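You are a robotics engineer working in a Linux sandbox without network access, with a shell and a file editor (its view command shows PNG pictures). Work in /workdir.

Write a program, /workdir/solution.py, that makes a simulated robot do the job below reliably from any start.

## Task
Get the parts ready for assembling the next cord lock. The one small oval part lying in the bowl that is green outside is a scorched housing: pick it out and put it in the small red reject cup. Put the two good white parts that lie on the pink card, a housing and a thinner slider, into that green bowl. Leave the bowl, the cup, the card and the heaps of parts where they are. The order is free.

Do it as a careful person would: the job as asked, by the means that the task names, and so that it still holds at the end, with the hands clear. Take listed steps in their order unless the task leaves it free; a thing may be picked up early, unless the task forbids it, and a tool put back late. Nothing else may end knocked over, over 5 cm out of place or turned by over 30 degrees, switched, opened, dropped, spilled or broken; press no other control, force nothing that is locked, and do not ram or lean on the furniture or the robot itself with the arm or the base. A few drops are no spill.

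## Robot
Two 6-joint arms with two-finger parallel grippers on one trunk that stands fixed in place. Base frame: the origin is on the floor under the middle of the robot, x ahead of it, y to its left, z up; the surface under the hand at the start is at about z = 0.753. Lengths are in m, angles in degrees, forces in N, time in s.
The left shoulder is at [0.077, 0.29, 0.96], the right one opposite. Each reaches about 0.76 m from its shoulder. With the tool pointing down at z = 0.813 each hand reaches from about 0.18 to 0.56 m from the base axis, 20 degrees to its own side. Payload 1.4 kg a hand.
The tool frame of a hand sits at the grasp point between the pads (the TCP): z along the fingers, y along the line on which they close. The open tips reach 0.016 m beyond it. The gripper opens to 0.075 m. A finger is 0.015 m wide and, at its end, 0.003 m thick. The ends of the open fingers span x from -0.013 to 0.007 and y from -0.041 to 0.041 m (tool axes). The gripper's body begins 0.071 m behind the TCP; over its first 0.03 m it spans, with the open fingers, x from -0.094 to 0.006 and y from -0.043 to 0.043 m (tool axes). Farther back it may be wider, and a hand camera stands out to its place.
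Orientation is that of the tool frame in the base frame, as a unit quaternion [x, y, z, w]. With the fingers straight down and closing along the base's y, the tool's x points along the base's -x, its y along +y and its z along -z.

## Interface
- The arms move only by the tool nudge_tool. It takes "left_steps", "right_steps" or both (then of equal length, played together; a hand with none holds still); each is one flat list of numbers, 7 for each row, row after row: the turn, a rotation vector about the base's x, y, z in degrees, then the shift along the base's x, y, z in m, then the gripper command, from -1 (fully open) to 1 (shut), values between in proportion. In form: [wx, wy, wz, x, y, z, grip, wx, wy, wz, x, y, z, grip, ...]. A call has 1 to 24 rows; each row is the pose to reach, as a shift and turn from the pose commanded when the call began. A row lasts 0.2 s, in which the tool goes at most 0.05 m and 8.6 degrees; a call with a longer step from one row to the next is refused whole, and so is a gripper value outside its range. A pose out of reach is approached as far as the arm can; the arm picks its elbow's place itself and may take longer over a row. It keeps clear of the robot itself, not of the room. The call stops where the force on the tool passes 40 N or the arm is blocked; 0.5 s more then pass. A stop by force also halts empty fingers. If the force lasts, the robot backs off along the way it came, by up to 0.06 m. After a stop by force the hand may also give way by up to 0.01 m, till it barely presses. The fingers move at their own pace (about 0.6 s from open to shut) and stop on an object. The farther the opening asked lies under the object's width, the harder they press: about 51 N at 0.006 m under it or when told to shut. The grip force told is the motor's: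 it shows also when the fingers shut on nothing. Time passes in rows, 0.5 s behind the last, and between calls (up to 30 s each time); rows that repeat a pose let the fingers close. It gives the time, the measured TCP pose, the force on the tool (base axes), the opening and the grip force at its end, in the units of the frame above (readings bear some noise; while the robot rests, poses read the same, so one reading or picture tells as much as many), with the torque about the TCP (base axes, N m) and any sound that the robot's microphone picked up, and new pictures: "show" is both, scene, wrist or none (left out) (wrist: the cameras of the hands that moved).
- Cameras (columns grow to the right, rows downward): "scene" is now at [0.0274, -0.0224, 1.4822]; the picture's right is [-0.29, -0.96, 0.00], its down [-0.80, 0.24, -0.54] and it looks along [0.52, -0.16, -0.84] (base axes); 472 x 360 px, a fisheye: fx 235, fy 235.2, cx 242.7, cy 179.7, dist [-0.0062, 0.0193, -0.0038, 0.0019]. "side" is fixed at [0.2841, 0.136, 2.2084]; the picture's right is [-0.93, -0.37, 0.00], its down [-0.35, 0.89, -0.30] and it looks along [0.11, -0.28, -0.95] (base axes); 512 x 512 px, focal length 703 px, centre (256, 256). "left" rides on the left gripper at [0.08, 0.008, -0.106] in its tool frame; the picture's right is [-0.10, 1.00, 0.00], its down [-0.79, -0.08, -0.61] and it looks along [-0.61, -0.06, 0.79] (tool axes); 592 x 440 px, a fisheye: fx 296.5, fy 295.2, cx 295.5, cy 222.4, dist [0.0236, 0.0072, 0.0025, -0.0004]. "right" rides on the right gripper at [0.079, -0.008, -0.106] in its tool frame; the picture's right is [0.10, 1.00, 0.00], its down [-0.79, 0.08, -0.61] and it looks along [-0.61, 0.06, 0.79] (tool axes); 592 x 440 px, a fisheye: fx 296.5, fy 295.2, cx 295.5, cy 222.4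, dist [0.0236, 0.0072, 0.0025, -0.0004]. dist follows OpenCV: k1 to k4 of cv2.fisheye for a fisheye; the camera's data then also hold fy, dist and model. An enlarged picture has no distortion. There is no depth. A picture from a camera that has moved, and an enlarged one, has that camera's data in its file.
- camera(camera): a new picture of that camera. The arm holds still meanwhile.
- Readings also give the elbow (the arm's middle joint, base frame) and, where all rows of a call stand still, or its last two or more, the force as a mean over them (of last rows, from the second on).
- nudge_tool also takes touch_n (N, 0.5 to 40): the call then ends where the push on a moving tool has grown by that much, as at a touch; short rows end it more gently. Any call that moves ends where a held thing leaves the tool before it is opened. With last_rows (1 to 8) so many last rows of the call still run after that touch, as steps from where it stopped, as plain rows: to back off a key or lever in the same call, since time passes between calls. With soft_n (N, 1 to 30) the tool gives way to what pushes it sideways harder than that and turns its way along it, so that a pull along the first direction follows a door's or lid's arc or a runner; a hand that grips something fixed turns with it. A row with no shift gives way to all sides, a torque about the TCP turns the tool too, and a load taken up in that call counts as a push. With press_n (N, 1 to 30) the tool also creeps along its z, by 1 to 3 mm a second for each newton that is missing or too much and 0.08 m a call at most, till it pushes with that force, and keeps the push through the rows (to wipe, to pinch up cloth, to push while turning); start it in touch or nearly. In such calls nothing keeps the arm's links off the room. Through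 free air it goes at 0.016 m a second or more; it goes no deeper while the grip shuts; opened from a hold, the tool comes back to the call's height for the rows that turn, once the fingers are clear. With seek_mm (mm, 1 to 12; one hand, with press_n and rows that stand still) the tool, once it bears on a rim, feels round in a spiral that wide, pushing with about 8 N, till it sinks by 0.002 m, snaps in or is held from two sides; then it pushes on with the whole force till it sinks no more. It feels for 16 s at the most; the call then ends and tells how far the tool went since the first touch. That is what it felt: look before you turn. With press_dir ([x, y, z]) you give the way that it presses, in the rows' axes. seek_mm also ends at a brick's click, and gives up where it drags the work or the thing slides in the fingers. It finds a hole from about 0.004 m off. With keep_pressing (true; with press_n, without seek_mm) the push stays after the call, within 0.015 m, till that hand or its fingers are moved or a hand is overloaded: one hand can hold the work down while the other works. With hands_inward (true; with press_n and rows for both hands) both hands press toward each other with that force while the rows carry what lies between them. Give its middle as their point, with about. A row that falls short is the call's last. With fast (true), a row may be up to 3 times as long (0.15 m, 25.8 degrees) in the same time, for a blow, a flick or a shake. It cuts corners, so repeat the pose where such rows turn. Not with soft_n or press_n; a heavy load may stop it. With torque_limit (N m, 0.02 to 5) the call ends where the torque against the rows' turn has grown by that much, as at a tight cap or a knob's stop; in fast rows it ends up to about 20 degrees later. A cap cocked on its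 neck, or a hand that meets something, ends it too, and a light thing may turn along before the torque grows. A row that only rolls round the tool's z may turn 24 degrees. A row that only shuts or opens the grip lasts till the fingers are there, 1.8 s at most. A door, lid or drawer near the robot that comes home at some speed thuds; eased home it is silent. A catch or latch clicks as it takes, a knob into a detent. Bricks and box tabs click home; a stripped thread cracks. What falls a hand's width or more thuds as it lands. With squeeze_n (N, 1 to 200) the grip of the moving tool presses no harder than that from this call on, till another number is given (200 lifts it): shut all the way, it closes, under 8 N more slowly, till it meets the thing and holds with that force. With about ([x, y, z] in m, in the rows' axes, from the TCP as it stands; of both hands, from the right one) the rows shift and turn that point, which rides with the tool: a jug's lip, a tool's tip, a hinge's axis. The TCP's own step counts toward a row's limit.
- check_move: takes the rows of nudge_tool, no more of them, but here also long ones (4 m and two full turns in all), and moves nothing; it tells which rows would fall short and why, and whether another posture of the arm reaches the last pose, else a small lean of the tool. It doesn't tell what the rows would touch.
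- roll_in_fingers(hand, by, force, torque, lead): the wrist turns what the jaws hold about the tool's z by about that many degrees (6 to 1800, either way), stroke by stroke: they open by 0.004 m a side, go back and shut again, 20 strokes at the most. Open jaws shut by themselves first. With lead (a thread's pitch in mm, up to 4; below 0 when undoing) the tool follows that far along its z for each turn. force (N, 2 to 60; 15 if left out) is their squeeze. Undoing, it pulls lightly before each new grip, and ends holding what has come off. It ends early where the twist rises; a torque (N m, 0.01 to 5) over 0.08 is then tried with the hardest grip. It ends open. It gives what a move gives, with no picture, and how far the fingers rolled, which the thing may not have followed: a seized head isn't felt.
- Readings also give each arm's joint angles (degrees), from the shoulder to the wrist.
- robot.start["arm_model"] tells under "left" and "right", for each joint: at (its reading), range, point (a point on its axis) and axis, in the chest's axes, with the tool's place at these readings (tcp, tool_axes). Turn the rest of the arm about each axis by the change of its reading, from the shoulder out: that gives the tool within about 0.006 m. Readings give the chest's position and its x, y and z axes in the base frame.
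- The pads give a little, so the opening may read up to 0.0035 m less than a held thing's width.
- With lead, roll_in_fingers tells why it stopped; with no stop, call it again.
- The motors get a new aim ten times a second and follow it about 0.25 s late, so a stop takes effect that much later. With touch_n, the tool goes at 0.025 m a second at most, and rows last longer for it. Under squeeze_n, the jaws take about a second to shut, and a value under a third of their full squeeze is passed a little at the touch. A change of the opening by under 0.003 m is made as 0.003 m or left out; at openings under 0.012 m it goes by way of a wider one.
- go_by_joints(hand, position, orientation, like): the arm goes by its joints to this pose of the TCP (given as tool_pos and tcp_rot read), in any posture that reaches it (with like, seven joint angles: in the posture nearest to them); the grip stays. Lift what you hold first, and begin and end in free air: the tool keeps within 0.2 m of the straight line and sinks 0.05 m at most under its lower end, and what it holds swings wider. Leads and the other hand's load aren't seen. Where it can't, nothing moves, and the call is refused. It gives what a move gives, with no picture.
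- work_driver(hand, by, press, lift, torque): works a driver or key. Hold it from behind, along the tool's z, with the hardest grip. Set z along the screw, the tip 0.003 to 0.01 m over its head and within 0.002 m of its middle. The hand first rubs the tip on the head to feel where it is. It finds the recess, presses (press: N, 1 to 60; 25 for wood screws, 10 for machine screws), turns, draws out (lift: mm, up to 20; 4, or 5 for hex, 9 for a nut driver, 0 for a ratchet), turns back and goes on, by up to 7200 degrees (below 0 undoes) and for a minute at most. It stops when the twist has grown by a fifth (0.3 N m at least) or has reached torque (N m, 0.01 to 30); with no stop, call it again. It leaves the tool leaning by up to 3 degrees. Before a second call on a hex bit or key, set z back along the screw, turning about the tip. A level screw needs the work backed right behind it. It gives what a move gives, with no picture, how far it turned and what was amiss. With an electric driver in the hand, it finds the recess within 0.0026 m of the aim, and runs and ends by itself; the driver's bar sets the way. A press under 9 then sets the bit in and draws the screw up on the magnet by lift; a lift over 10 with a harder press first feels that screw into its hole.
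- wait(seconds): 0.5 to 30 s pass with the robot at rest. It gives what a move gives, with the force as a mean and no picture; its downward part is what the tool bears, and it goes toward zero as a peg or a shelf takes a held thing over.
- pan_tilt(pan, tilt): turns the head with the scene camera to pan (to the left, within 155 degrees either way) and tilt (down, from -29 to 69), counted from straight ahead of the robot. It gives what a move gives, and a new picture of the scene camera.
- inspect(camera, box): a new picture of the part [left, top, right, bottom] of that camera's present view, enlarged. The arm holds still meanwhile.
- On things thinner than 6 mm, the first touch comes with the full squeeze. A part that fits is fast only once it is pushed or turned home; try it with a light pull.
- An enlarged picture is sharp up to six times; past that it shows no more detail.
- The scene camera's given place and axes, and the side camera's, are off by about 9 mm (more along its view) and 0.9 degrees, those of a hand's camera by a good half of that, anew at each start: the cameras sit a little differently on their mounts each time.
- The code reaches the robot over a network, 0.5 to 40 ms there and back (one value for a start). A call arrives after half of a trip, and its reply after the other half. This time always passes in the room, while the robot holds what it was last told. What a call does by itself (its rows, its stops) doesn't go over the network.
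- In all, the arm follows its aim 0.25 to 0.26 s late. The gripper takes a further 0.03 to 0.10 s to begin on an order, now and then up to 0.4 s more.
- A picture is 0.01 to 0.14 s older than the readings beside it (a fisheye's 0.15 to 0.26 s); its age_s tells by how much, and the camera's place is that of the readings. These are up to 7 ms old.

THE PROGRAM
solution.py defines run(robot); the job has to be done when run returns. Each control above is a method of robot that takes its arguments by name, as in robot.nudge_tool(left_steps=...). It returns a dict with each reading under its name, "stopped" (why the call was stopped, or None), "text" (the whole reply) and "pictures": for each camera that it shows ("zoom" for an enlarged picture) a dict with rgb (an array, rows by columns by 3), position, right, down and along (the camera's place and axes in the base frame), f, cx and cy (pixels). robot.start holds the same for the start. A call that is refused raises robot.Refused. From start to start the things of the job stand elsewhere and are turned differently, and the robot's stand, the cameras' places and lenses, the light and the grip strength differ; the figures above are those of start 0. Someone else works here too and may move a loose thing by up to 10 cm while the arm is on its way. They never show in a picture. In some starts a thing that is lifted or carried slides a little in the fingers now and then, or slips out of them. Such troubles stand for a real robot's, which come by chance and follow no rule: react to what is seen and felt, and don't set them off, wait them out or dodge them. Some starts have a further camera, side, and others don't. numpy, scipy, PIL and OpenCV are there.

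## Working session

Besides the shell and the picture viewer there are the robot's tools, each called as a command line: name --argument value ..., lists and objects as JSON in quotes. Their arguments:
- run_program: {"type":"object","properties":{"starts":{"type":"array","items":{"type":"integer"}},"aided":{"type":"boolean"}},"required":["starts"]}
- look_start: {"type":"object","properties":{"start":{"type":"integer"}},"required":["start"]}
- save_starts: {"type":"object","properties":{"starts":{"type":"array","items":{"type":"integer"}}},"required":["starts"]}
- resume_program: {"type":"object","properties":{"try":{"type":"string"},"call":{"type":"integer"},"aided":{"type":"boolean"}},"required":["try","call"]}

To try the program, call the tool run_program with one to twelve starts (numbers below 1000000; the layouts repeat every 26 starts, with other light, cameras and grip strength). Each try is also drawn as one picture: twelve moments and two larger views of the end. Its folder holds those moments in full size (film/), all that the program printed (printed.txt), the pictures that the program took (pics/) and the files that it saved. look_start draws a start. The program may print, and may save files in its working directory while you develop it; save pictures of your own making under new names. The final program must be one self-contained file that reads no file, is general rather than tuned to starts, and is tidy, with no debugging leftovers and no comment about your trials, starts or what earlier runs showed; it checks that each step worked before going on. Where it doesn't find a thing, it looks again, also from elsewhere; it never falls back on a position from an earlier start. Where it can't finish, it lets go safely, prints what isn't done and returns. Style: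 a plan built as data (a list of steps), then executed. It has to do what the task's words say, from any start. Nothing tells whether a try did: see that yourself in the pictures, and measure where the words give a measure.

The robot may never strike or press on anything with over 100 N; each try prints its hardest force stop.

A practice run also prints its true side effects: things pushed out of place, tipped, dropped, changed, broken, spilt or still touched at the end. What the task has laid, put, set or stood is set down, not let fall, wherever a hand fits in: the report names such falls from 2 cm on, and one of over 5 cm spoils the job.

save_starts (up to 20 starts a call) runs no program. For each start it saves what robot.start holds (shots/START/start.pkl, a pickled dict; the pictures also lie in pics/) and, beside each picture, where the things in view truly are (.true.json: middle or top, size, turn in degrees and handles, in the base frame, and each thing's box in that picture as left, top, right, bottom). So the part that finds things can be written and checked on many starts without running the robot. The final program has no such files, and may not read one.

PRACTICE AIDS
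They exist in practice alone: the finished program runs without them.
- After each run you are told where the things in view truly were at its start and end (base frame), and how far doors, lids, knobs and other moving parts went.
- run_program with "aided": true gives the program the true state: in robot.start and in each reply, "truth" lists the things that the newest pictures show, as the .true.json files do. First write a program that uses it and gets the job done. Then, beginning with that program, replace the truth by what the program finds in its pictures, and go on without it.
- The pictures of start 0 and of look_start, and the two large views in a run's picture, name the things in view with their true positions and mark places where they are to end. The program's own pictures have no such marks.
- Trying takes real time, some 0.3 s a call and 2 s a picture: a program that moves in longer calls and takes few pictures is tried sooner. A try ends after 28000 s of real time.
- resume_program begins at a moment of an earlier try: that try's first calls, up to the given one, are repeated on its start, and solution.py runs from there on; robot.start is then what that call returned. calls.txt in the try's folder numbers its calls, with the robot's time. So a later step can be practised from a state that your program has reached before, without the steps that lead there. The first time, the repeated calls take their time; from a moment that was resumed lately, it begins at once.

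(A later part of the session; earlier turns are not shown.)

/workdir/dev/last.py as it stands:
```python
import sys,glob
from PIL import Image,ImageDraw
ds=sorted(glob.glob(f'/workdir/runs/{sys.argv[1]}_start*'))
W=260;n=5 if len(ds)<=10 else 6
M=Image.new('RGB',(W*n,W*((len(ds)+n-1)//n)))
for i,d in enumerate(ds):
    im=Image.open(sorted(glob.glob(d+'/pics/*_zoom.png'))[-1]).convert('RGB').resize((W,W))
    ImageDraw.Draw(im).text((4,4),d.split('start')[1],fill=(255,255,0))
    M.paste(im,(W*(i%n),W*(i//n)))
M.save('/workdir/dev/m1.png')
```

run_program --starts '[850653,541107,247417,137443,188640,553681,417241,368180,247619,824638,56940,763919]'

```text
start 850653: the program ran to its end; ended at 258 s after 221 calls; force stops 0; side effects: none; picture: runs/059_start850653/film.png
truly, at the start (base frame, m): scorched cord lock housing middle [0.53, 0.15, 0.761], turned 90.0 degrees; reject cup middle [0.442, -0.133, 0.768], turned 137.0 degrees; cord lock housing middle [0.63, 0.04, 0.754], turned 90.0 degrees; weighing bowl middle [0.53, 0.15, 0.775], turned 90.0 degrees; cord lock slider middle [0.631, 0.0, 0.753], turned 90.0 degrees; cord lock housing middle [0.87, -0.513, 0.768], turned 10.0 degrees; cord lock housing middle [0.845, -0.506, 0.766], turned -152.0 degrees; cord lock housing middle [0.837, -0.495, 0.76], turned -102.0 degrees; cord lock housing middle [0.87, -0.477, 0.763], turned 168.0 degrees; cord lock housing middle [0.859, -0.488, 0.769], turned 123.0 degrees; cord lock housing middle [0.883, -0.488, 0.767], turned 174.0 degrees; cord lock housing middle [0.842, -0.479, 0.765], turned 139.0 degrees; cord lock housing middle [0.812, -0.506, 0.759], turned -32.0 degrees; cord lock housing middle [0.831, -0.526, 0.766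], turned -59.0 degrees; cord lock housing middle [0.864, -0.465, 0.77], turned 23.0 degrees; cord lock housing middle [0.852, -0.436, 0.757], turned -139.0 degrees
truly, at the end (base frame, m): scorched cord lock housing middle [0.443, -0.153, 0.761], turned -87.0 degrees; reject cup middle [0.443, -0.134, 0.768], turned 139.0 degrees; cord lock housing middle [0.541, 0.15, 0.761], turned 95.0 degrees; weighing bowl middle [0.53, 0.15, 0.775], turned 90.0 degrees; cord lock slider middle [0.521, 0.151, 0.76], turned 88.0 degrees; cord lock housing middle [0.87, -0.513, 0.768], turned 10.0 degrees; cord lock housing middle [0.845, -0.506, 0.766], turned -152.0 degrees; cord lock housing middle [0.837, -0.495, 0.76], turned -102.0 degrees; cord lock housing middle [0.87, -0.477, 0.763], turned 168.0 degrees; cord lock housing middle [0.859, -0.488, 0.769], turned 123.0 degrees; cord lock housing middle [0.883, -0.488, 0.767], turned 174.0 degrees; cord lock housing middle [0.842, -0.479, 0.765], turned 139.0 degrees; cord lock housing middle [0.812, -0.506, 0.759], turned -32.0 degrees; cord lock housing middle [0.831, -0.526, 0.766], turned -59.0 degrees; cord lock housing middle [0.864, -0.465, 0.77], turned 23.0 degrees; cord lock housing middle [0.852, -0.436, 0.757], turned -139.0 degrees
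Done.

start 541107: the program ran to its end; ended at 253 s after 233 calls; force stops 0; side effects: none; picture: runs/059_start541107/film.png
truly, at the start (base frame, m): scorched cord lock housing middle [0.43, 0.1, 0.761], turned 90.0 degrees; reject cup middle [0.384, -0.036, 0.768], turned 163.0 degrees; cord lock housing middle [0.53, -0.01, 0.754], turned 90.0 degrees; weighing bowl middle [0.43, 0.1, 0.775], turned 90.0 degrees; cord lock slider middle [0.531, -0.05, 0.753], turned 90.0 degrees; cord lock housing middle [0.77, -0.563, 0.768], turned 10.0 degrees; cord lock housing middle [0.744, -0.556, 0.766], turned -152.0 degrees; cord lock housing middle [0.77, -0.527, 0.763], turned 168.0 degrees; cord lock housing middle [0.759, -0.539, 0.769], turned 123.0 degrees; cord lock housing middle [0.783, -0.538, 0.767], turned 174.0 degrees; cord lock housing middle [0.742, -0.529, 0.765], turned 139.0 degrees; cord lock housing middle [0.712, -0.557, 0.759], turned -32.0 degrees; cord lock housing middle [0.731, -0.577, 0.766], turned -59.0 degrees; cord lock housing middle [0.764, -0.515, 0.77], turned 23.0 degrees; cord lock housing middle [0.752, -0.486, 0.757], turned -139.0 degrees; cord lock housing middle [0.741, -0.507, 0.76], turned 6.0 degrees
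truly, at the end (base frame, m): scorched cord lock housing middle [0.373, -0.046, 0.761], turned -129.0 degrees; reject cup middle [0.382, -0.035, 0.768], turned 164.0 degrees; cord lock housing middle [0.423, 0.103, 0.761], turned 82.0 degrees; weighing bowl middle [0.43, 0.1, 0.775], turned 90.0 degrees; cord lock slider middle [0.447, 0.103, 0.76], turned 93.0 degrees; cord lock housing middle [0.77, -0.563, 0.768], turned 10.0 degrees; cord lock housing middle [0.744, -0.556, 0.766], turned -152.0 degrees; cord lock housing middle [0.77, -0.527, 0.763], turned 168.0 degrees; cord lock housing middle [0.759, -0.539, 0.769], turned 123.0 degrees; cord lock housing middle [0.783, -0.538, 0.767], turned 174.0 degrees; cord lock housing middle [0.742, -0.529, 0.765], turned 139.0 degrees; cord lock housing middle [0.712, -0.557, 0.759], turned -32.0 degrees; cord lock housing middle [0.764, -0.515, 0.77], turned 23.0 degrees; cord lock housing middle [0.741, -0.507, 0.76], turned 6.0 degrees; cord lock housing middle [0.724, -0.564, 0.768], turned 114.0 degrees; cord lock housing middle [0.759, -0.483, 0.763], turned -93.0 degrees
Done.

start 247417: the program ran to its end; ended at 257 s after 248 calls; force stops 0; side effects: none; picture: runs/059_start247417/film.png
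truly, at the start (base frame, m): scorched cord lock housing middle [0.43, 0.1, 0.761], turned 90.0 degrees; reject cup middle [0.397, -0.163, 0.768], turned -167.0 degrees; cord lock housing middle [0.53, -0.01, 0.754], turned 90.0 degrees; weighing bowl middle [0.43, 0.1, 0.775], turned 90.0 degrees; cord lock slider middle [0.531, -0.05, 0.753], turned 90.0 degrees; cord lock housing middle [0.77, -0.563, 0.768], turned 10.0 degrees; cord lock housing middle [0.744, -0.556, 0.766], turned -152.0 degrees; cord lock housing middle [0.77, -0.527, 0.763], turned 168.0 degrees; cord lock housing middle [0.759, -0.539, 0.769], turned 123.0 degrees; cord lock housing middle [0.783, -0.538, 0.767], turned 174.0 degrees; cord lock housing middle [0.742, -0.529, 0.765], turned 139.0 degrees; cord lock housing middle [0.712, -0.557, 0.759], turned -32.0 degrees; cord lock housing middle [0.764, -0.515, 0.77], turned 23.0 degrees; cord lock housing middle [0.752, -0.486, 0.757], turned -139.0 degrees; cord lock housing middle [0.741, -0.507, 0.76], turned 6.0 degrees; cord lock housing middle [0.724, -0.564, 0.768], turned 114.0 degrees
truly, at the end (base frame, m): scorched cord lock housing middle [0.399, -0.177, 0.761], turned 89.0 degrees; reject cup middle [0.399, -0.163, 0.768], turned -166.0 degrees; cord lock housing middle [0.438, 0.102, 0.761], turned 85.0 degrees; weighing bowl middle [0.43, 0.1, 0.775], turned 90.0 degrees; cord lock slider middle [0.417, 0.099, 0.76], turned 100.0 degrees; cord lock housing middle [0.77, -0.563, 0.768], turned 10.0 degrees; cord lock housing middle [0.744, -0.556, 0.766], turned -152.0 degrees; cord lock housing middle [0.77, -0.527, 0.763], turned 168.0 degrees; cord lock housing middle [0.759, -0.539, 0.769], turned 123.0 degrees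; cord lock housing middle [0.783, -0.538, 0.767], turned 174.0 degrees; cord lock housing middle [0.742, -0.529, 0.765], turned 139.0 degrees; cord lock housing middle [0.712, -0.557, 0.759], turned -32.0 degrees; cord lock housing middle [0.731, -0.577, 0.766], turned -59.0 degrees; cord lock housing middle [0.764, -0.515, 0.77], turned 23.0 degrees; cord lock housing middle [0.752, -0.486, 0.757], turned -139.0 degrees; cord lock housing middle [0.741, -0.507, 0.76], turned 6.0 degrees
Done.

start 137443: the program ran to its end; ended at 301 s after 284 calls; force stops 0; side effects: none; picture: runs/059_start137443/film.png
truly, at the start (base frame, m): scorched cord lock housing middle [0.48, 0.0, 0.761], turned 90.0 degrees; reject cup middle [0.436, -0.176, 0.768], turned -92.0 degrees; cord lock housing middle [0.58, -0.11, 0.754], turned 90.0 degrees; weighing bowl middle [0.48, 0.0, 0.775], turned 90.0 degrees; cord lock slider middle [0.581, -0.15, 0.753], turned 90.0 degrees; cord lock housing middle [0.82, -0.663, 0.768], turned 10.0 degrees; cord lock housing middle [0.795, -0.656, 0.766], turned -152.0 degrees; cord lock housing middle [0.82, -0.627, 0.763], turned 168.0 degrees; cord lock housing middle [0.809, -0.638, 0.769], turned 123.0 degrees; cord lock housing middle [0.833, -0.638, 0.767], turned 174.0 degrees; cord lock housing middle [0.792, -0.629, 0.765], turned 139.0 degrees; cord lock housing middle [0.762, -0.656, 0.759], turned -32.0 degrees; cord lock housing middle [0.781, -0.676, 0.766], turned -59.0 degrees; cord lock housing middle [0.814, -0.615, 0.77], turned 23.0 degrees; cord lock housing middle [0.802, -0.586, 0.757], turned -139.0 degrees; cord lock housing middle [0.792, -0.607, 0.76], turned 6.0 degrees
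truly, at the end (base frame, m): scorched cord lock housing middle [0.452, -0.171, 0.761], turned 20.0 degrees; reject cup middle [0.437, -0.176, 0.768], turned -92.0 degrees; cord lock housing middle [0.477, 0.004, 0.761], turned 100.0 degrees; weighing bowl middle [0.481, 0.0, 0.775], turned 90.0 degrees; cord lock slider middle [0.501, 0.005, 0.76], turned 91.0 degrees; cord lock housing middle [0.82, -0.663, 0.768], turned 10.0 degrees; cord lock housing middle [0.795, -0.656, 0.766], turned -152.0 degrees; cord lock housing middle [0.82, -0.627, 0.763], turned 168.0 degrees; cord lock housing middle [0.809, -0.638, 0.769], turned 123.0 degrees; cord lock housing middle [0.833, -0.638, 0.767], turned 174.0 degrees; cord lock housing middle [0.792, -0.629, 0.765], turned 139.0 degrees; cord lock housing middle [0.762, -0.656, 0.759], turned -32.0 degrees; cord lock housing middle [0.781, -0.676, 0.766], turned -59.0 degrees; cord lock housing middle [0.814, -0.615, 0.77], turned 23.0 degrees; cord lock housing middle [0.802, -0.586, 0.757], turned -139.0 degrees; cord lock housing middle [0.792, -0.607, 0.76], turned 6.0 degrees
Done.

start 188640: the program ran to its end; ended at 220 s after 208 calls; force stops 0; side effects: none; picture: runs/059_start188640/film.png
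truly, at the start (base frame, m): scorched cord lock housing middle [0.43, 0.1, 0.761], turned 90.0 degrees; reject cup middle [0.333, -0.08, 0.768], turned 110.0 degrees; cord lock housing middle [0.53, -0.01, 0.754], turned 90.0 degrees; weighing bowl middle [0.43, 0.1, 0.775], turned 90.0 degrees; cord lock slider middle [0.531, -0.05, 0.753], turned 90.0 degrees; cord lock housing middle [0.77, -0.563, 0.768], turned 10.0 degrees; cord lock housing middle [0.744, -0.556, 0.766], turned -152.0 degrees; cord lock housing middle [0.736, -0.545, 0.76], turned -102.0 degrees; cord lock housing middle [0.77, -0.527, 0.763], turned 168.0 degrees; cord lock housing middle [0.774, -0.558, 0.76], turned -83.0 degrees; cord lock housing middle [0.759, -0.539, 0.769], turned 123.0 degrees; cord lock housing middle [0.783, -0.538, 0.767], turned 174.0 degrees; cord lock housing middle [0.742, -0.529, 0.765], turned 139.0 degrees; cord lock housing middle [0.712, -0.557, 0.759], turned -32.0 degrees; cord lock housing middle [0.731, -0.577, 0.766], turned -59.0 degrees; cord lock housing middle [0.764, -0.515, 0.77], turned 23.0 degrees
truly, at the end (base frame, m): scorched cord lock housing middle [0.317, -0.081, 0.761], turned -173.0 degrees; reject cup middle [0.333, -0.08, 0.768], turned 110.0 degrees; cord lock housing middle [0.423, 0.104, 0.761], turned 84.0 degrees; weighing bowl middle [0.43, 0.1, 0.775], turned 90.0 degrees; cord lock slider middle [0.446, 0.101, 0.76], turned 94.0 degrees; cord lock housing middle [0.77, -0.563, 0.768], turned 10.0 degrees; cord lock housing middle [0.744, -0.556, 0.766], turned -152.0 degrees; cord lock housing middle [0.736, -0.545, 0.76], turned -102.0 degrees; cord lock housing middle [0.77, -0.527, 0.763], turned 168.0 degrees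; cord lock housing middle [0.774, -0.558, 0.76], turned -83.0 degrees; cord lock housing middle [0.759, -0.539, 0.769], turned 123.0 degrees; cord lock housing middle [0.783, -0.538, 0.767], turned 174.0 degrees; cord lock housing middle [0.742, -0.529, 0.765], turned 139.0 degrees; cord lock housing middle [0.712, -0.557, 0.759], turned -32.0 degrees; cord lock housing middle [0.764, -0.515, 0.77], turned 23.0 degrees; cord lock housing middle [0.741, -0.507, 0.76], turned 6.0 degrees
Done.

start 553681: the program ran to its end; ended at 360 s after 296 calls; force stops 0; side effects: none; picture: runs/059_start553681/film.png
truly, at the start (base frame, m): scorched cord lock housing middle [0.53, 0.15, 0.761], turned 90.0 degrees; reject cup middle [0.442, -0.133, 0.768], turned 137.0 degrees; cord lock housing middle [0.63, 0.04, 0.754], turned 90.0 degrees; weighing bowl middle [0.53, 0.15, 0.775], turned 90.0 degrees; cord lock slider middle [0.631, 0.0, 0.753], turned 90.0 degrees; cord lock housing middle [0.87, -0.513, 0.768], turned 10.0 degrees; cord lock housing middle [0.844, -0.506, 0.766], turned -152.0 degrees; cord lock housing middle [0.87, -0.477, 0.763], turned 168.0 degrees; cord lock housing middle [0.859, -0.489, 0.769], turned 123.0 degrees; cord lock housing middle [0.883, -0.488, 0.767], turned 174.0 degrees; cord lock housing middle [0.842, -0.479, 0.765], turned 139.0 degrees; cord lock housing middle [0.812, -0.507, 0.759], turned -32.0 degrees; cord lock housing middle [0.831, -0.527, 0.766], turned -59.0 degrees; cord lock housing middle [0.864, -0.465, 0.77], turned 23.0 degrees; cord lock housing middle [0.852, -0.436, 0.757], turned -139.0 degrees; cord lock housing middle [0.841, -0.457, 0.76], turned 6.0 degrees
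truly, at the end (base frame, m): scorched cord lock housing middle [0.441, -0.154, 0.761], turned -100.0 degrees; reject cup middle [0.444, -0.134, 0.768], turned 138.0 degrees; cord lock housing middle [0.541, 0.15, 0.761], turned 87.0 degrees; weighing bowl middle [0.53, 0.15, 0.775], turned 90.0 degrees; cord lock slider middle [0.523, 0.15, 0.76], turned 86.0 degrees; cord lock housing middle [0.87, -0.513, 0.768], turned 10.0 degrees; cord lock housing middle [0.844, -0.506, 0.766], turned -152.0 degrees; cord lock housing middle [0.87, -0.477, 0.763], turned 168.0 degrees; cord lock housing middle [0.859, -0.489, 0.769], turned 123.0 degrees; cord lock housing middle [0.883, -0.488, 0.767], turned 174.0 degrees; cord lock housing middle [0.842, -0.479, 0.765], turned 139.0 degrees; cord lock housing middle [0.812, -0.507, 0.759], turned -32.0 degrees; cord lock housing middle [0.831, -0.527, 0.766], turned -59.0 degrees; cord lock housing middle [0.864, -0.465, 0.77], turned 23.0 degrees; cord lock housing middle [0.852, -0.436, 0.757], turned -139.0 degrees; cord lock housing middle [0.841, -0.457, 0.76], turned 6.0 degrees
Done.

start 417241: the program ran to its end; ended at 238 s after 281 calls; force stops 0; side effects: none; picture: runs/059_start417241/film.png
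truly, at the start (base frame, m): scorched cord lock housing middle [0.339, -0.269, 0.761], turned 45.0 degrees; reject cup middle [0.202, -0.214, 0.768], turned -8.0 degrees; cord lock housing middle [0.332, -0.417, 0.754], turned 45.0 degrees; weighing bowl middle [0.339, -0.269, 0.775], turned 45.0 degrees; cord lock slider middle [0.305, -0.446, 0.753], turned 45.0 degrees; cord lock housing middle [0.111, -0.978, 0.768], turned -35.0 degrees; cord lock housing middle [0.098, -0.955, 0.766], turned 163.0 degrees; cord lock housing middle [0.136, -0.953, 0.763], turned 123.0 degrees; cord lock housing middle [0.12, -0.953, 0.769], turned 78.0 degrees; cord lock housing middle [0.138, -0.97, 0.767], turned 129.0 degrees; cord lock housing middle [0.115, -0.934, 0.765], turned 94.0 degrees; cord lock housing middle [0.074, -0.932, 0.759], turned -77.0 degrees; cord lock housing middle [0.074, -0.96, 0.766], turned -104.0 degrees; cord lock housing middle [0.14, -0.94, 0.77], turned -22.0 degrees; cord lock housing middle [0.153, -0.911, 0.757], turned 176.0 degrees; cord lock housing middle [0.13, -0.918, 0.76], turned -39.0 degrees
truly, at the end (base frame, m): scorched cord lock housing middle [0.185, -0.209, 0.761], turned -16.0 degrees; reject cup middle [0.202, -0.214, 0.768], turned -8.0 degrees; cord lock housing middle [0.339, -0.275, 0.761], turned 31.0 degrees; weighing bowl middle [0.339, -0.269, 0.775], turned 45.0 degrees; cord lock slider middle [0.332, -0.259, 0.76], turned 36.0 degrees; cord lock housing middle [0.113, -0.92, 0.753], turned 100.0 degrees; cord lock housing middle [0.111, -0.978, 0.768], turned -35.0 degrees; cord lock housing middle [0.098, -0.955, 0.766], turned 163.0 degrees; cord lock housing middle [0.136, -0.953, 0.763], turned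 123.0 degrees; cord lock housing middle [0.12, -0.953, 0.769], turned 78.0 degrees; cord lock housing middle [0.138, -0.97, 0.767], turned 129.0 degrees; cord lock housing middle [0.115, -0.934, 0.765], turned 94.0 degrees; cord lock housing middle [0.074, -0.932, 0.759], turned -77.0 degrees; cord lock housing middle [0.074, -0.96, 0.766], turned -104.0 degrees; cord lock housing middle [0.14, -0.94, 0.77], turned -22.0 degrees; cord lock housing middle [0.153, -0.911, 0.757], turned 176.0 degrees
Looking again: the fingers don't have the slider by its sides.
Done.

start 368180: the program ran to its end; ended at 258 s after 231 calls; force stops 0; side effects: none; picture: runs/059_start368180/film.png
truly, at the start (base frame, m): scorched cord lock housing middle [0.48, 0.05, 0.761], turned 90.0 degrees; reject cup middle [0.399, -0.175, 0.768], turned 156.0 degrees; cord lock housing middle [0.58, -0.06, 0.754], turned 90.0 degrees; weighing bowl middle [0.48, 0.05, 0.775], turned 90.0 degrees; cord lock slider middle [0.581, -0.1, 0.753], turned 90.0 degrees; cord lock housing middle [0.82, -0.613, 0.768], turned 10.0 degrees; cord lock housing middle [0.794, -0.606, 0.766], turned -152.0 degrees; cord lock housing middle [0.786, -0.595, 0.76], turned -102.0 degrees; cord lock housing middle [0.82, -0.577, 0.763], turned 168.0 degrees; cord lock housing middle [0.809, -0.589, 0.769], turned 123.0 degrees; cord lock housing middle [0.833, -0.588, 0.767], turned 174.0 degrees; cord lock housing middle [0.792, -0.579, 0.765], turned 139.0 degrees; cord lock housing middle [0.762, -0.607, 0.759], turned -32.0 degrees; cord lock housing middle [0.781, -0.627, 0.766], turned -59.0 degrees; cord lock housing middle [0.814, -0.565, 0.77], turned 23.0 degrees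; cord lock housing middle [0.802, -0.536, 0.757], turned -139.0 degrees
truly, at the end (base frame, m): scorched cord lock housing middle [0.403, -0.196, 0.761], turned 99.0 degrees; reject cup middle [0.4, -0.177, 0.768], turned 158.0 degrees; cord lock housing middle [0.489, 0.055, 0.761], turned 108.0 degrees; weighing bowl middle [0.48, 0.05, 0.775], turned 90.0 degrees; cord lock slider middle [0.469, 0.049, 0.76], turned 105.0 degrees; cord lock housing middle [0.82, -0.613, 0.768], turned 10.0 degrees; cord lock housing middle [0.794, -0.606, 0.766], turned -152.0 degrees; cord lock housing middle [0.786, -0.595, 0.76], turned -102.0 degrees; cord lock housing middle [0.82, -0.577, 0.763], turned 168.0 degrees; cord lock housing middle [0.809, -0.589, 0.769], turned 123.0 degrees; cord lock housing middle [0.833, -0.588, 0.767], turned 174.0 degrees; cord lock housing middle [0.792, -0.579, 0.765], turned 139.0 degrees; cord lock housing middle [0.762, -0.607, 0.759], turned -32.0 degrees; cord lock housing middle [0.781, -0.627, 0.766], turned -59.0 degrees; cord lock housing middle [0.814, -0.565, 0.77], turned 23.0 degrees; cord lock housing middle [0.791, -0.557, 0.76], turned 6.0 degrees
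Done.

start 247619: the program ran to its end; ended at 218 s after 215 calls; force stops 0; side effects: none; picture: runs/059_start247619/film.png
truly, at the start (base frame, m): scorched cord lock housing middle [0.43, 0.1, 0.761], turned 90.0 degrees; reject cup middle [0.384, -0.036, 0.768], turned 163.0 degrees; cord lock housing middle [0.53, -0.01, 0.754], turned 90.0 degrees; weighing bowl middle [0.43, 0.1, 0.775], turned 90.0 degrees; cord lock slider middle [0.531, -0.05, 0.753], turned 90.0 degrees; cord lock housing middle [0.77, -0.563, 0.768], turned 10.0 degrees; cord lock housing middle [0.745, -0.556, 0.766], turned -152.0 degrees; cord lock housing middle [0.737, -0.545, 0.76], turned -102.0 degrees; cord lock housing middle [0.77, -0.527, 0.763], turned 168.0 degrees; cord lock housing middle [0.759, -0.538, 0.769], turned 123.0 degrees; cord lock housing middle [0.783, -0.538, 0.767], turned 174.0 degrees; cord lock housing middle [0.742, -0.529, 0.765], turned 139.0 degrees; cord lock housing middle [0.712, -0.556, 0.759], turned -32.0 degrees; cord lock housing middle [0.731, -0.576, 0.766], turned -59.0 degrees; cord lock housing middle [0.764, -0.515, 0.77], turned 23.0 degrees; cord lock housing middle [0.752, -0.486, 0.757], turned -139.0 degrees
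truly, at the end (base frame, m): scorched cord lock housing middle [0.378, -0.045, 0.761], turned -134.0 degrees; reject cup middle [0.384, -0.036, 0.768], turned 163.0 degrees; cord lock housing middle [0.423, 0.104, 0.761], turned 82.0 degrees; weighing bowl middle [0.43, 0.1, 0.775], turned 90.0 degrees; cord lock slider middle [0.446, 0.103, 0.76], turned 91.0 degrees; cord lock housing middle [0.77, -0.563, 0.768], turned 10.0 degrees; cord lock housing middle [0.745, -0.556, 0.766], turned -152.0 degrees; cord lock housing middle [0.737, -0.545, 0.76], turned -102.0 degrees; cord lock housing middle [0.77, -0.527, 0.763], turned 168.0 degrees; cord lock housing middle [0.759, -0.538, 0.769], turned 123.0 degrees; cord lock housing middle [0.783, -0.538, 0.767], turned 174.0 degrees; cord lock housing middle [0.742, -0.529, 0.765], turned 139.0 degrees; cord lock housing middle [0.712, -0.556, 0.759], turned -32.0 degrees; cord lock housing middle [0.731, -0.576, 0.766], turned -59.0 degrees; cord lock housing middle [0.764, -0.515, 0.77], turned 23.0 degrees; cord lock housing middle [0.752, -0.486, 0.757], turned -139.0 degrees
Done.

start 824638: the program ran to its end; ended at 299 s after 274 calls; force stops 0; side effects: none; picture: runs/059_start824638/film.png
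truly, at the start (base frame, m): scorched cord lock housing middle [0.38, 0.1, 0.761], turned 90.0 degrees; reject cup middle [0.395, -0.189, 0.768], turned 9.0 degrees; cord lock housing middle [0.48, -0.01, 0.754], turned 90.0 degrees; weighing bowl middle [0.38, 0.1, 0.775], turned 90.0 degrees; cord lock slider middle [0.481, -0.05, 0.753], turned 90.0 degrees; cord lock housing middle [0.72, -0.563, 0.768], turned 10.0 degrees; cord lock housing middle [0.694, -0.556, 0.766], turned -152.0 degrees; cord lock housing middle [0.686, -0.545, 0.76], turned -102.0 degrees; cord lock housing middle [0.72, -0.527, 0.763], turned 168.0 degrees; cord lock housing middle [0.709, -0.539, 0.769], turned 123.0 degrees; cord lock housing middle [0.733, -0.538, 0.767], turned 174.0 degrees; cord lock housing middle [0.692, -0.529, 0.765], turned 139.0 degrees; cord lock housing middle [0.662, -0.557, 0.759], turned -32.0 degrees; cord lock housing middle [0.681, -0.577, 0.766], turned -59.0 degrees; cord lock housing middle [0.714, -0.515, 0.77], turned 23.0 degrees; cord lock housing middle [0.702, -0.486, 0.757], turned -139.0 degrees
truly, at the end (base frame, m): scorched cord lock housing middle [0.386, -0.182, 0.761], turned -47.0 degrees; reject cup middle [0.395, -0.189, 0.768], turned 9.0 degrees; cord lock housing middle [0.373, 0.104, 0.761], turned 84.0 degrees; weighing bowl middle [0.381, 0.1, 0.775], turned 91.0 degrees; cord lock slider middle [0.404, 0.098, 0.76], turned 74.0 degrees; cord lock housing middle [0.72, -0.563, 0.768], turned 10.0 degrees; cord lock housing middle [0.694, -0.556, 0.766], turned -152.0 degrees; cord lock housing middle [0.686, -0.545, 0.76], turned -102.0 degrees; cord lock housing middle [0.72, -0.527, 0.763], turned 168.0 degrees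; cord lock housing middle [0.709, -0.539, 0.769], turned 123.0 degrees; cord lock housing middle [0.733, -0.538, 0.767], turned 174.0 degrees; cord lock housing middle [0.692, -0.529, 0.765], turned 139.0 degrees; cord lock housing middle [0.662, -0.557, 0.759], turned -32.0 degrees; cord lock housing middle [0.681, -0.577, 0.766], turned -59.0 degrees; cord lock housing middle [0.714, -0.515, 0.77], turned 23.0 degrees; cord lock housing middle [0.702, -0.486, 0.757], turned -139.0 degrees
Done.

start 56940: the program ran to its end; ended at 292 s after 255 calls; force stops 0; side effects: none; picture: runs/059_start56940/film.png
truly, at the start (base frame, m): scorched cord lock housing middle [0.43, 0.05, 0.761], turned 90.0 degrees; reject cup middle [0.309, -0.125, 0.768], turned 66.0 degrees; cord lock housing middle [0.53, -0.06, 0.754], turned 90.0 degrees; weighing bowl middle [0.43, 0.05, 0.775], turned 90.0 degrees; cord lock slider middle [0.531, -0.1, 0.753], turned 90.0 degrees; cord lock housing middle [0.77, -0.613, 0.768], turned 10.0 degrees; cord lock housing middle [0.745, -0.606, 0.766], turned -152.0 degrees; cord lock housing middle [0.77, -0.577, 0.763], turned 168.0 degrees; cord lock housing middle [0.759, -0.588, 0.769], turned 123.0 degrees; cord lock housing middle [0.783, -0.588, 0.767], turned 174.0 degrees; cord lock housing middle [0.742, -0.579, 0.765], turned 139.0 degrees; cord lock housing middle [0.712, -0.606, 0.759], turned -32.0 degrees; cord lock housing middle [0.731, -0.626, 0.766], turned -59.0 degrees; cord lock housing middle [0.764, -0.565, 0.77], turned 23.0 degrees; cord lock housing middle [0.752, -0.536, 0.757], turned -139.0 degrees; cord lock housing middle [0.742, -0.557, 0.76], turned 6.0 degrees
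truly, at the end (base frame, m): scorched cord lock housing middle [0.295, -0.128, 0.761], turned 2.0 degrees; reject cup middle [0.309, -0.127, 0.768], turned 67.0 degrees; cord lock housing middle [0.447, 0.038, 0.761], turned -144.0 degrees; weighing bowl middle [0.43, 0.05, 0.775], turned 90.0 degrees; cord lock slider middle [0.42, 0.05, 0.76], turned 99.0 degrees; cord lock housing middle [0.77, -0.613, 0.768], turned 10.0 degrees; cord lock housing middle [0.745, -0.606, 0.766], turned -152.0 degrees; cord lock housing middle [0.77, -0.577, 0.763], turned 168.0 degrees; cord lock housing middle [0.759, -0.588, 0.769], turned 123.0 degrees; cord lock housing middle [0.783, -0.588, 0.767], turned 174.0 degrees; cord lock housing middle [0.742, -0.579, 0.765], turned 139.0 degrees; cord lock housing middle [0.712, -0.606, 0.759], turned -32.0 degrees; cord lock housing middle [0.731, -0.626, 0.766], turned -59.0 degrees; cord lock housing middle [0.764, -0.565, 0.77], turned 23.0 degrees; cord lock housing middle [0.752, -0.536, 0.757], turned -139.0 degrees; cord lock housing middle [0.742, -0.557, 0.76], turned 6.0 degrees
Done.

start 763919: the program ran to its end; ended at 205 s after 204 calls; force stops 0; side effects: none; picture: runs/059_start763919/film.png
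truly, at the start (base frame, m): scorched cord lock housing middle [0.38, 0.1, 0.761], turned 90.0 degrees; reject cup middle [0.295, -0.07, 0.768], turned 54.0 degrees; cord lock housing middle [0.48, -0.01, 0.754], turned 90.0 degrees; weighing bowl middle [0.38, 0.1, 0.775], turned 90.0 degrees; cord lock slider middle [0.481, -0.05, 0.753], turned 90.0 degrees; cord lock housing middle [0.72, -0.563, 0.768], turned 10.0 degrees; cord lock housing middle [0.694, -0.556, 0.766], turned -152.0 degrees; cord lock housing middle [0.72, -0.527, 0.763], turned 168.0 degrees; cord lock housing middle [0.709, -0.539, 0.769], turned 123.0 degrees; cord lock housing middle [0.733, -0.538, 0.767], turned 174.0 degrees; cord lock housing middle [0.692, -0.529, 0.765], turned 139.0 degrees; cord lock housing middle [0.662, -0.557, 0.759], turned -32.0 degrees; cord lock housing middle [0.714, -0.515, 0.77], turned 23.0 degrees; cord lock housing middle [0.702, -0.486, 0.757], turned -139.0 degrees; cord lock housing middle [0.691, -0.507, 0.76], turned 6.0 degrees; cord lock housing middle [0.674, -0.564, 0.768], turned 114.0 degrees
truly, at the end (base frame, m): scorched cord lock housing middle [0.28, -0.069, 0.761], turned -16.0 degrees; reject cup middle [0.294, -0.072, 0.768], turned 56.0 degrees; cord lock housing middle [0.389, 0.099, 0.761], turned 80.0 degrees; weighing bowl middle [0.38, 0.1, 0.775], turned 90.0 degrees; cord lock slider middle [0.369, 0.103, 0.76], turned 81.0 degrees; cord lock housing middle [0.72, -0.563, 0.768], turned 10.0 degrees; cord lock housing middle [0.694, -0.556, 0.766], turned -152.0 degrees; cord lock housing middle [0.72, -0.527, 0.763], turned 168.0 degrees; cord lock housing middle [0.709, -0.539, 0.769], turned 123.0 degrees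; cord lock housing middle [0.733, -0.538, 0.767], turned 174.0 degrees; cord lock housing middle [0.692, -0.529, 0.765], turned 139.0 degrees; cord lock housing middle [0.662, -0.557, 0.759], turned -32.0 degrees; cord lock housing middle [0.714, -0.515, 0.77], turned 23.0 degrees; cord lock housing middle [0.702, -0.486, 0.757], turned -139.0 degrees; cord lock housing middle [0.691, -0.507, 0.76], turned 6.0 degrees; cord lock housing middle [0.674, -0.564, 0.768], turned 114.0 degrees
Done.
```

```bash
cd /workdir && python dev/last.py 059 && cmp solution.py runs/059_start763919/solution.py && echo same && grep -n "#" solution.py | grep -i "start\|trial\|run \|seed\|layout"; grep -n "print(" solution.py
```

```text
same
750:        self.eye = View(robot.start["pictures"][side])      # the camera, in the tool frame
1533:            print(f"Looking again: {reason}.")
1547:    print("Not done: " + "; ".join(undone) if undone else "Done.")
```

View /workdir/dev/m1.png

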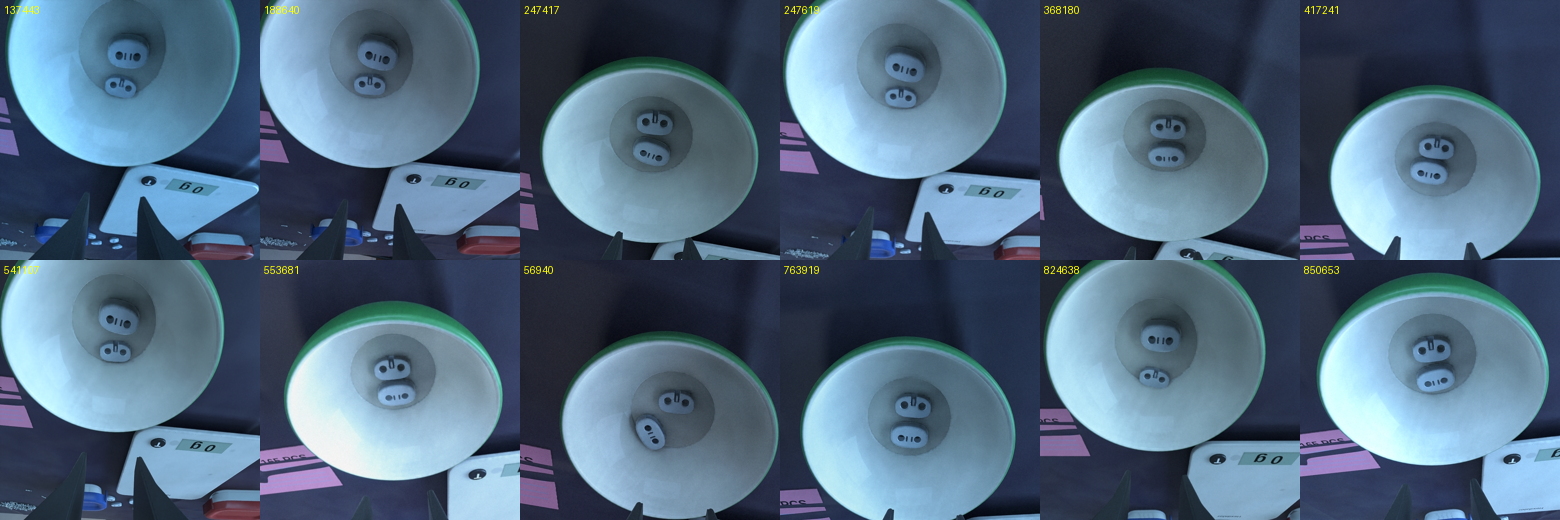

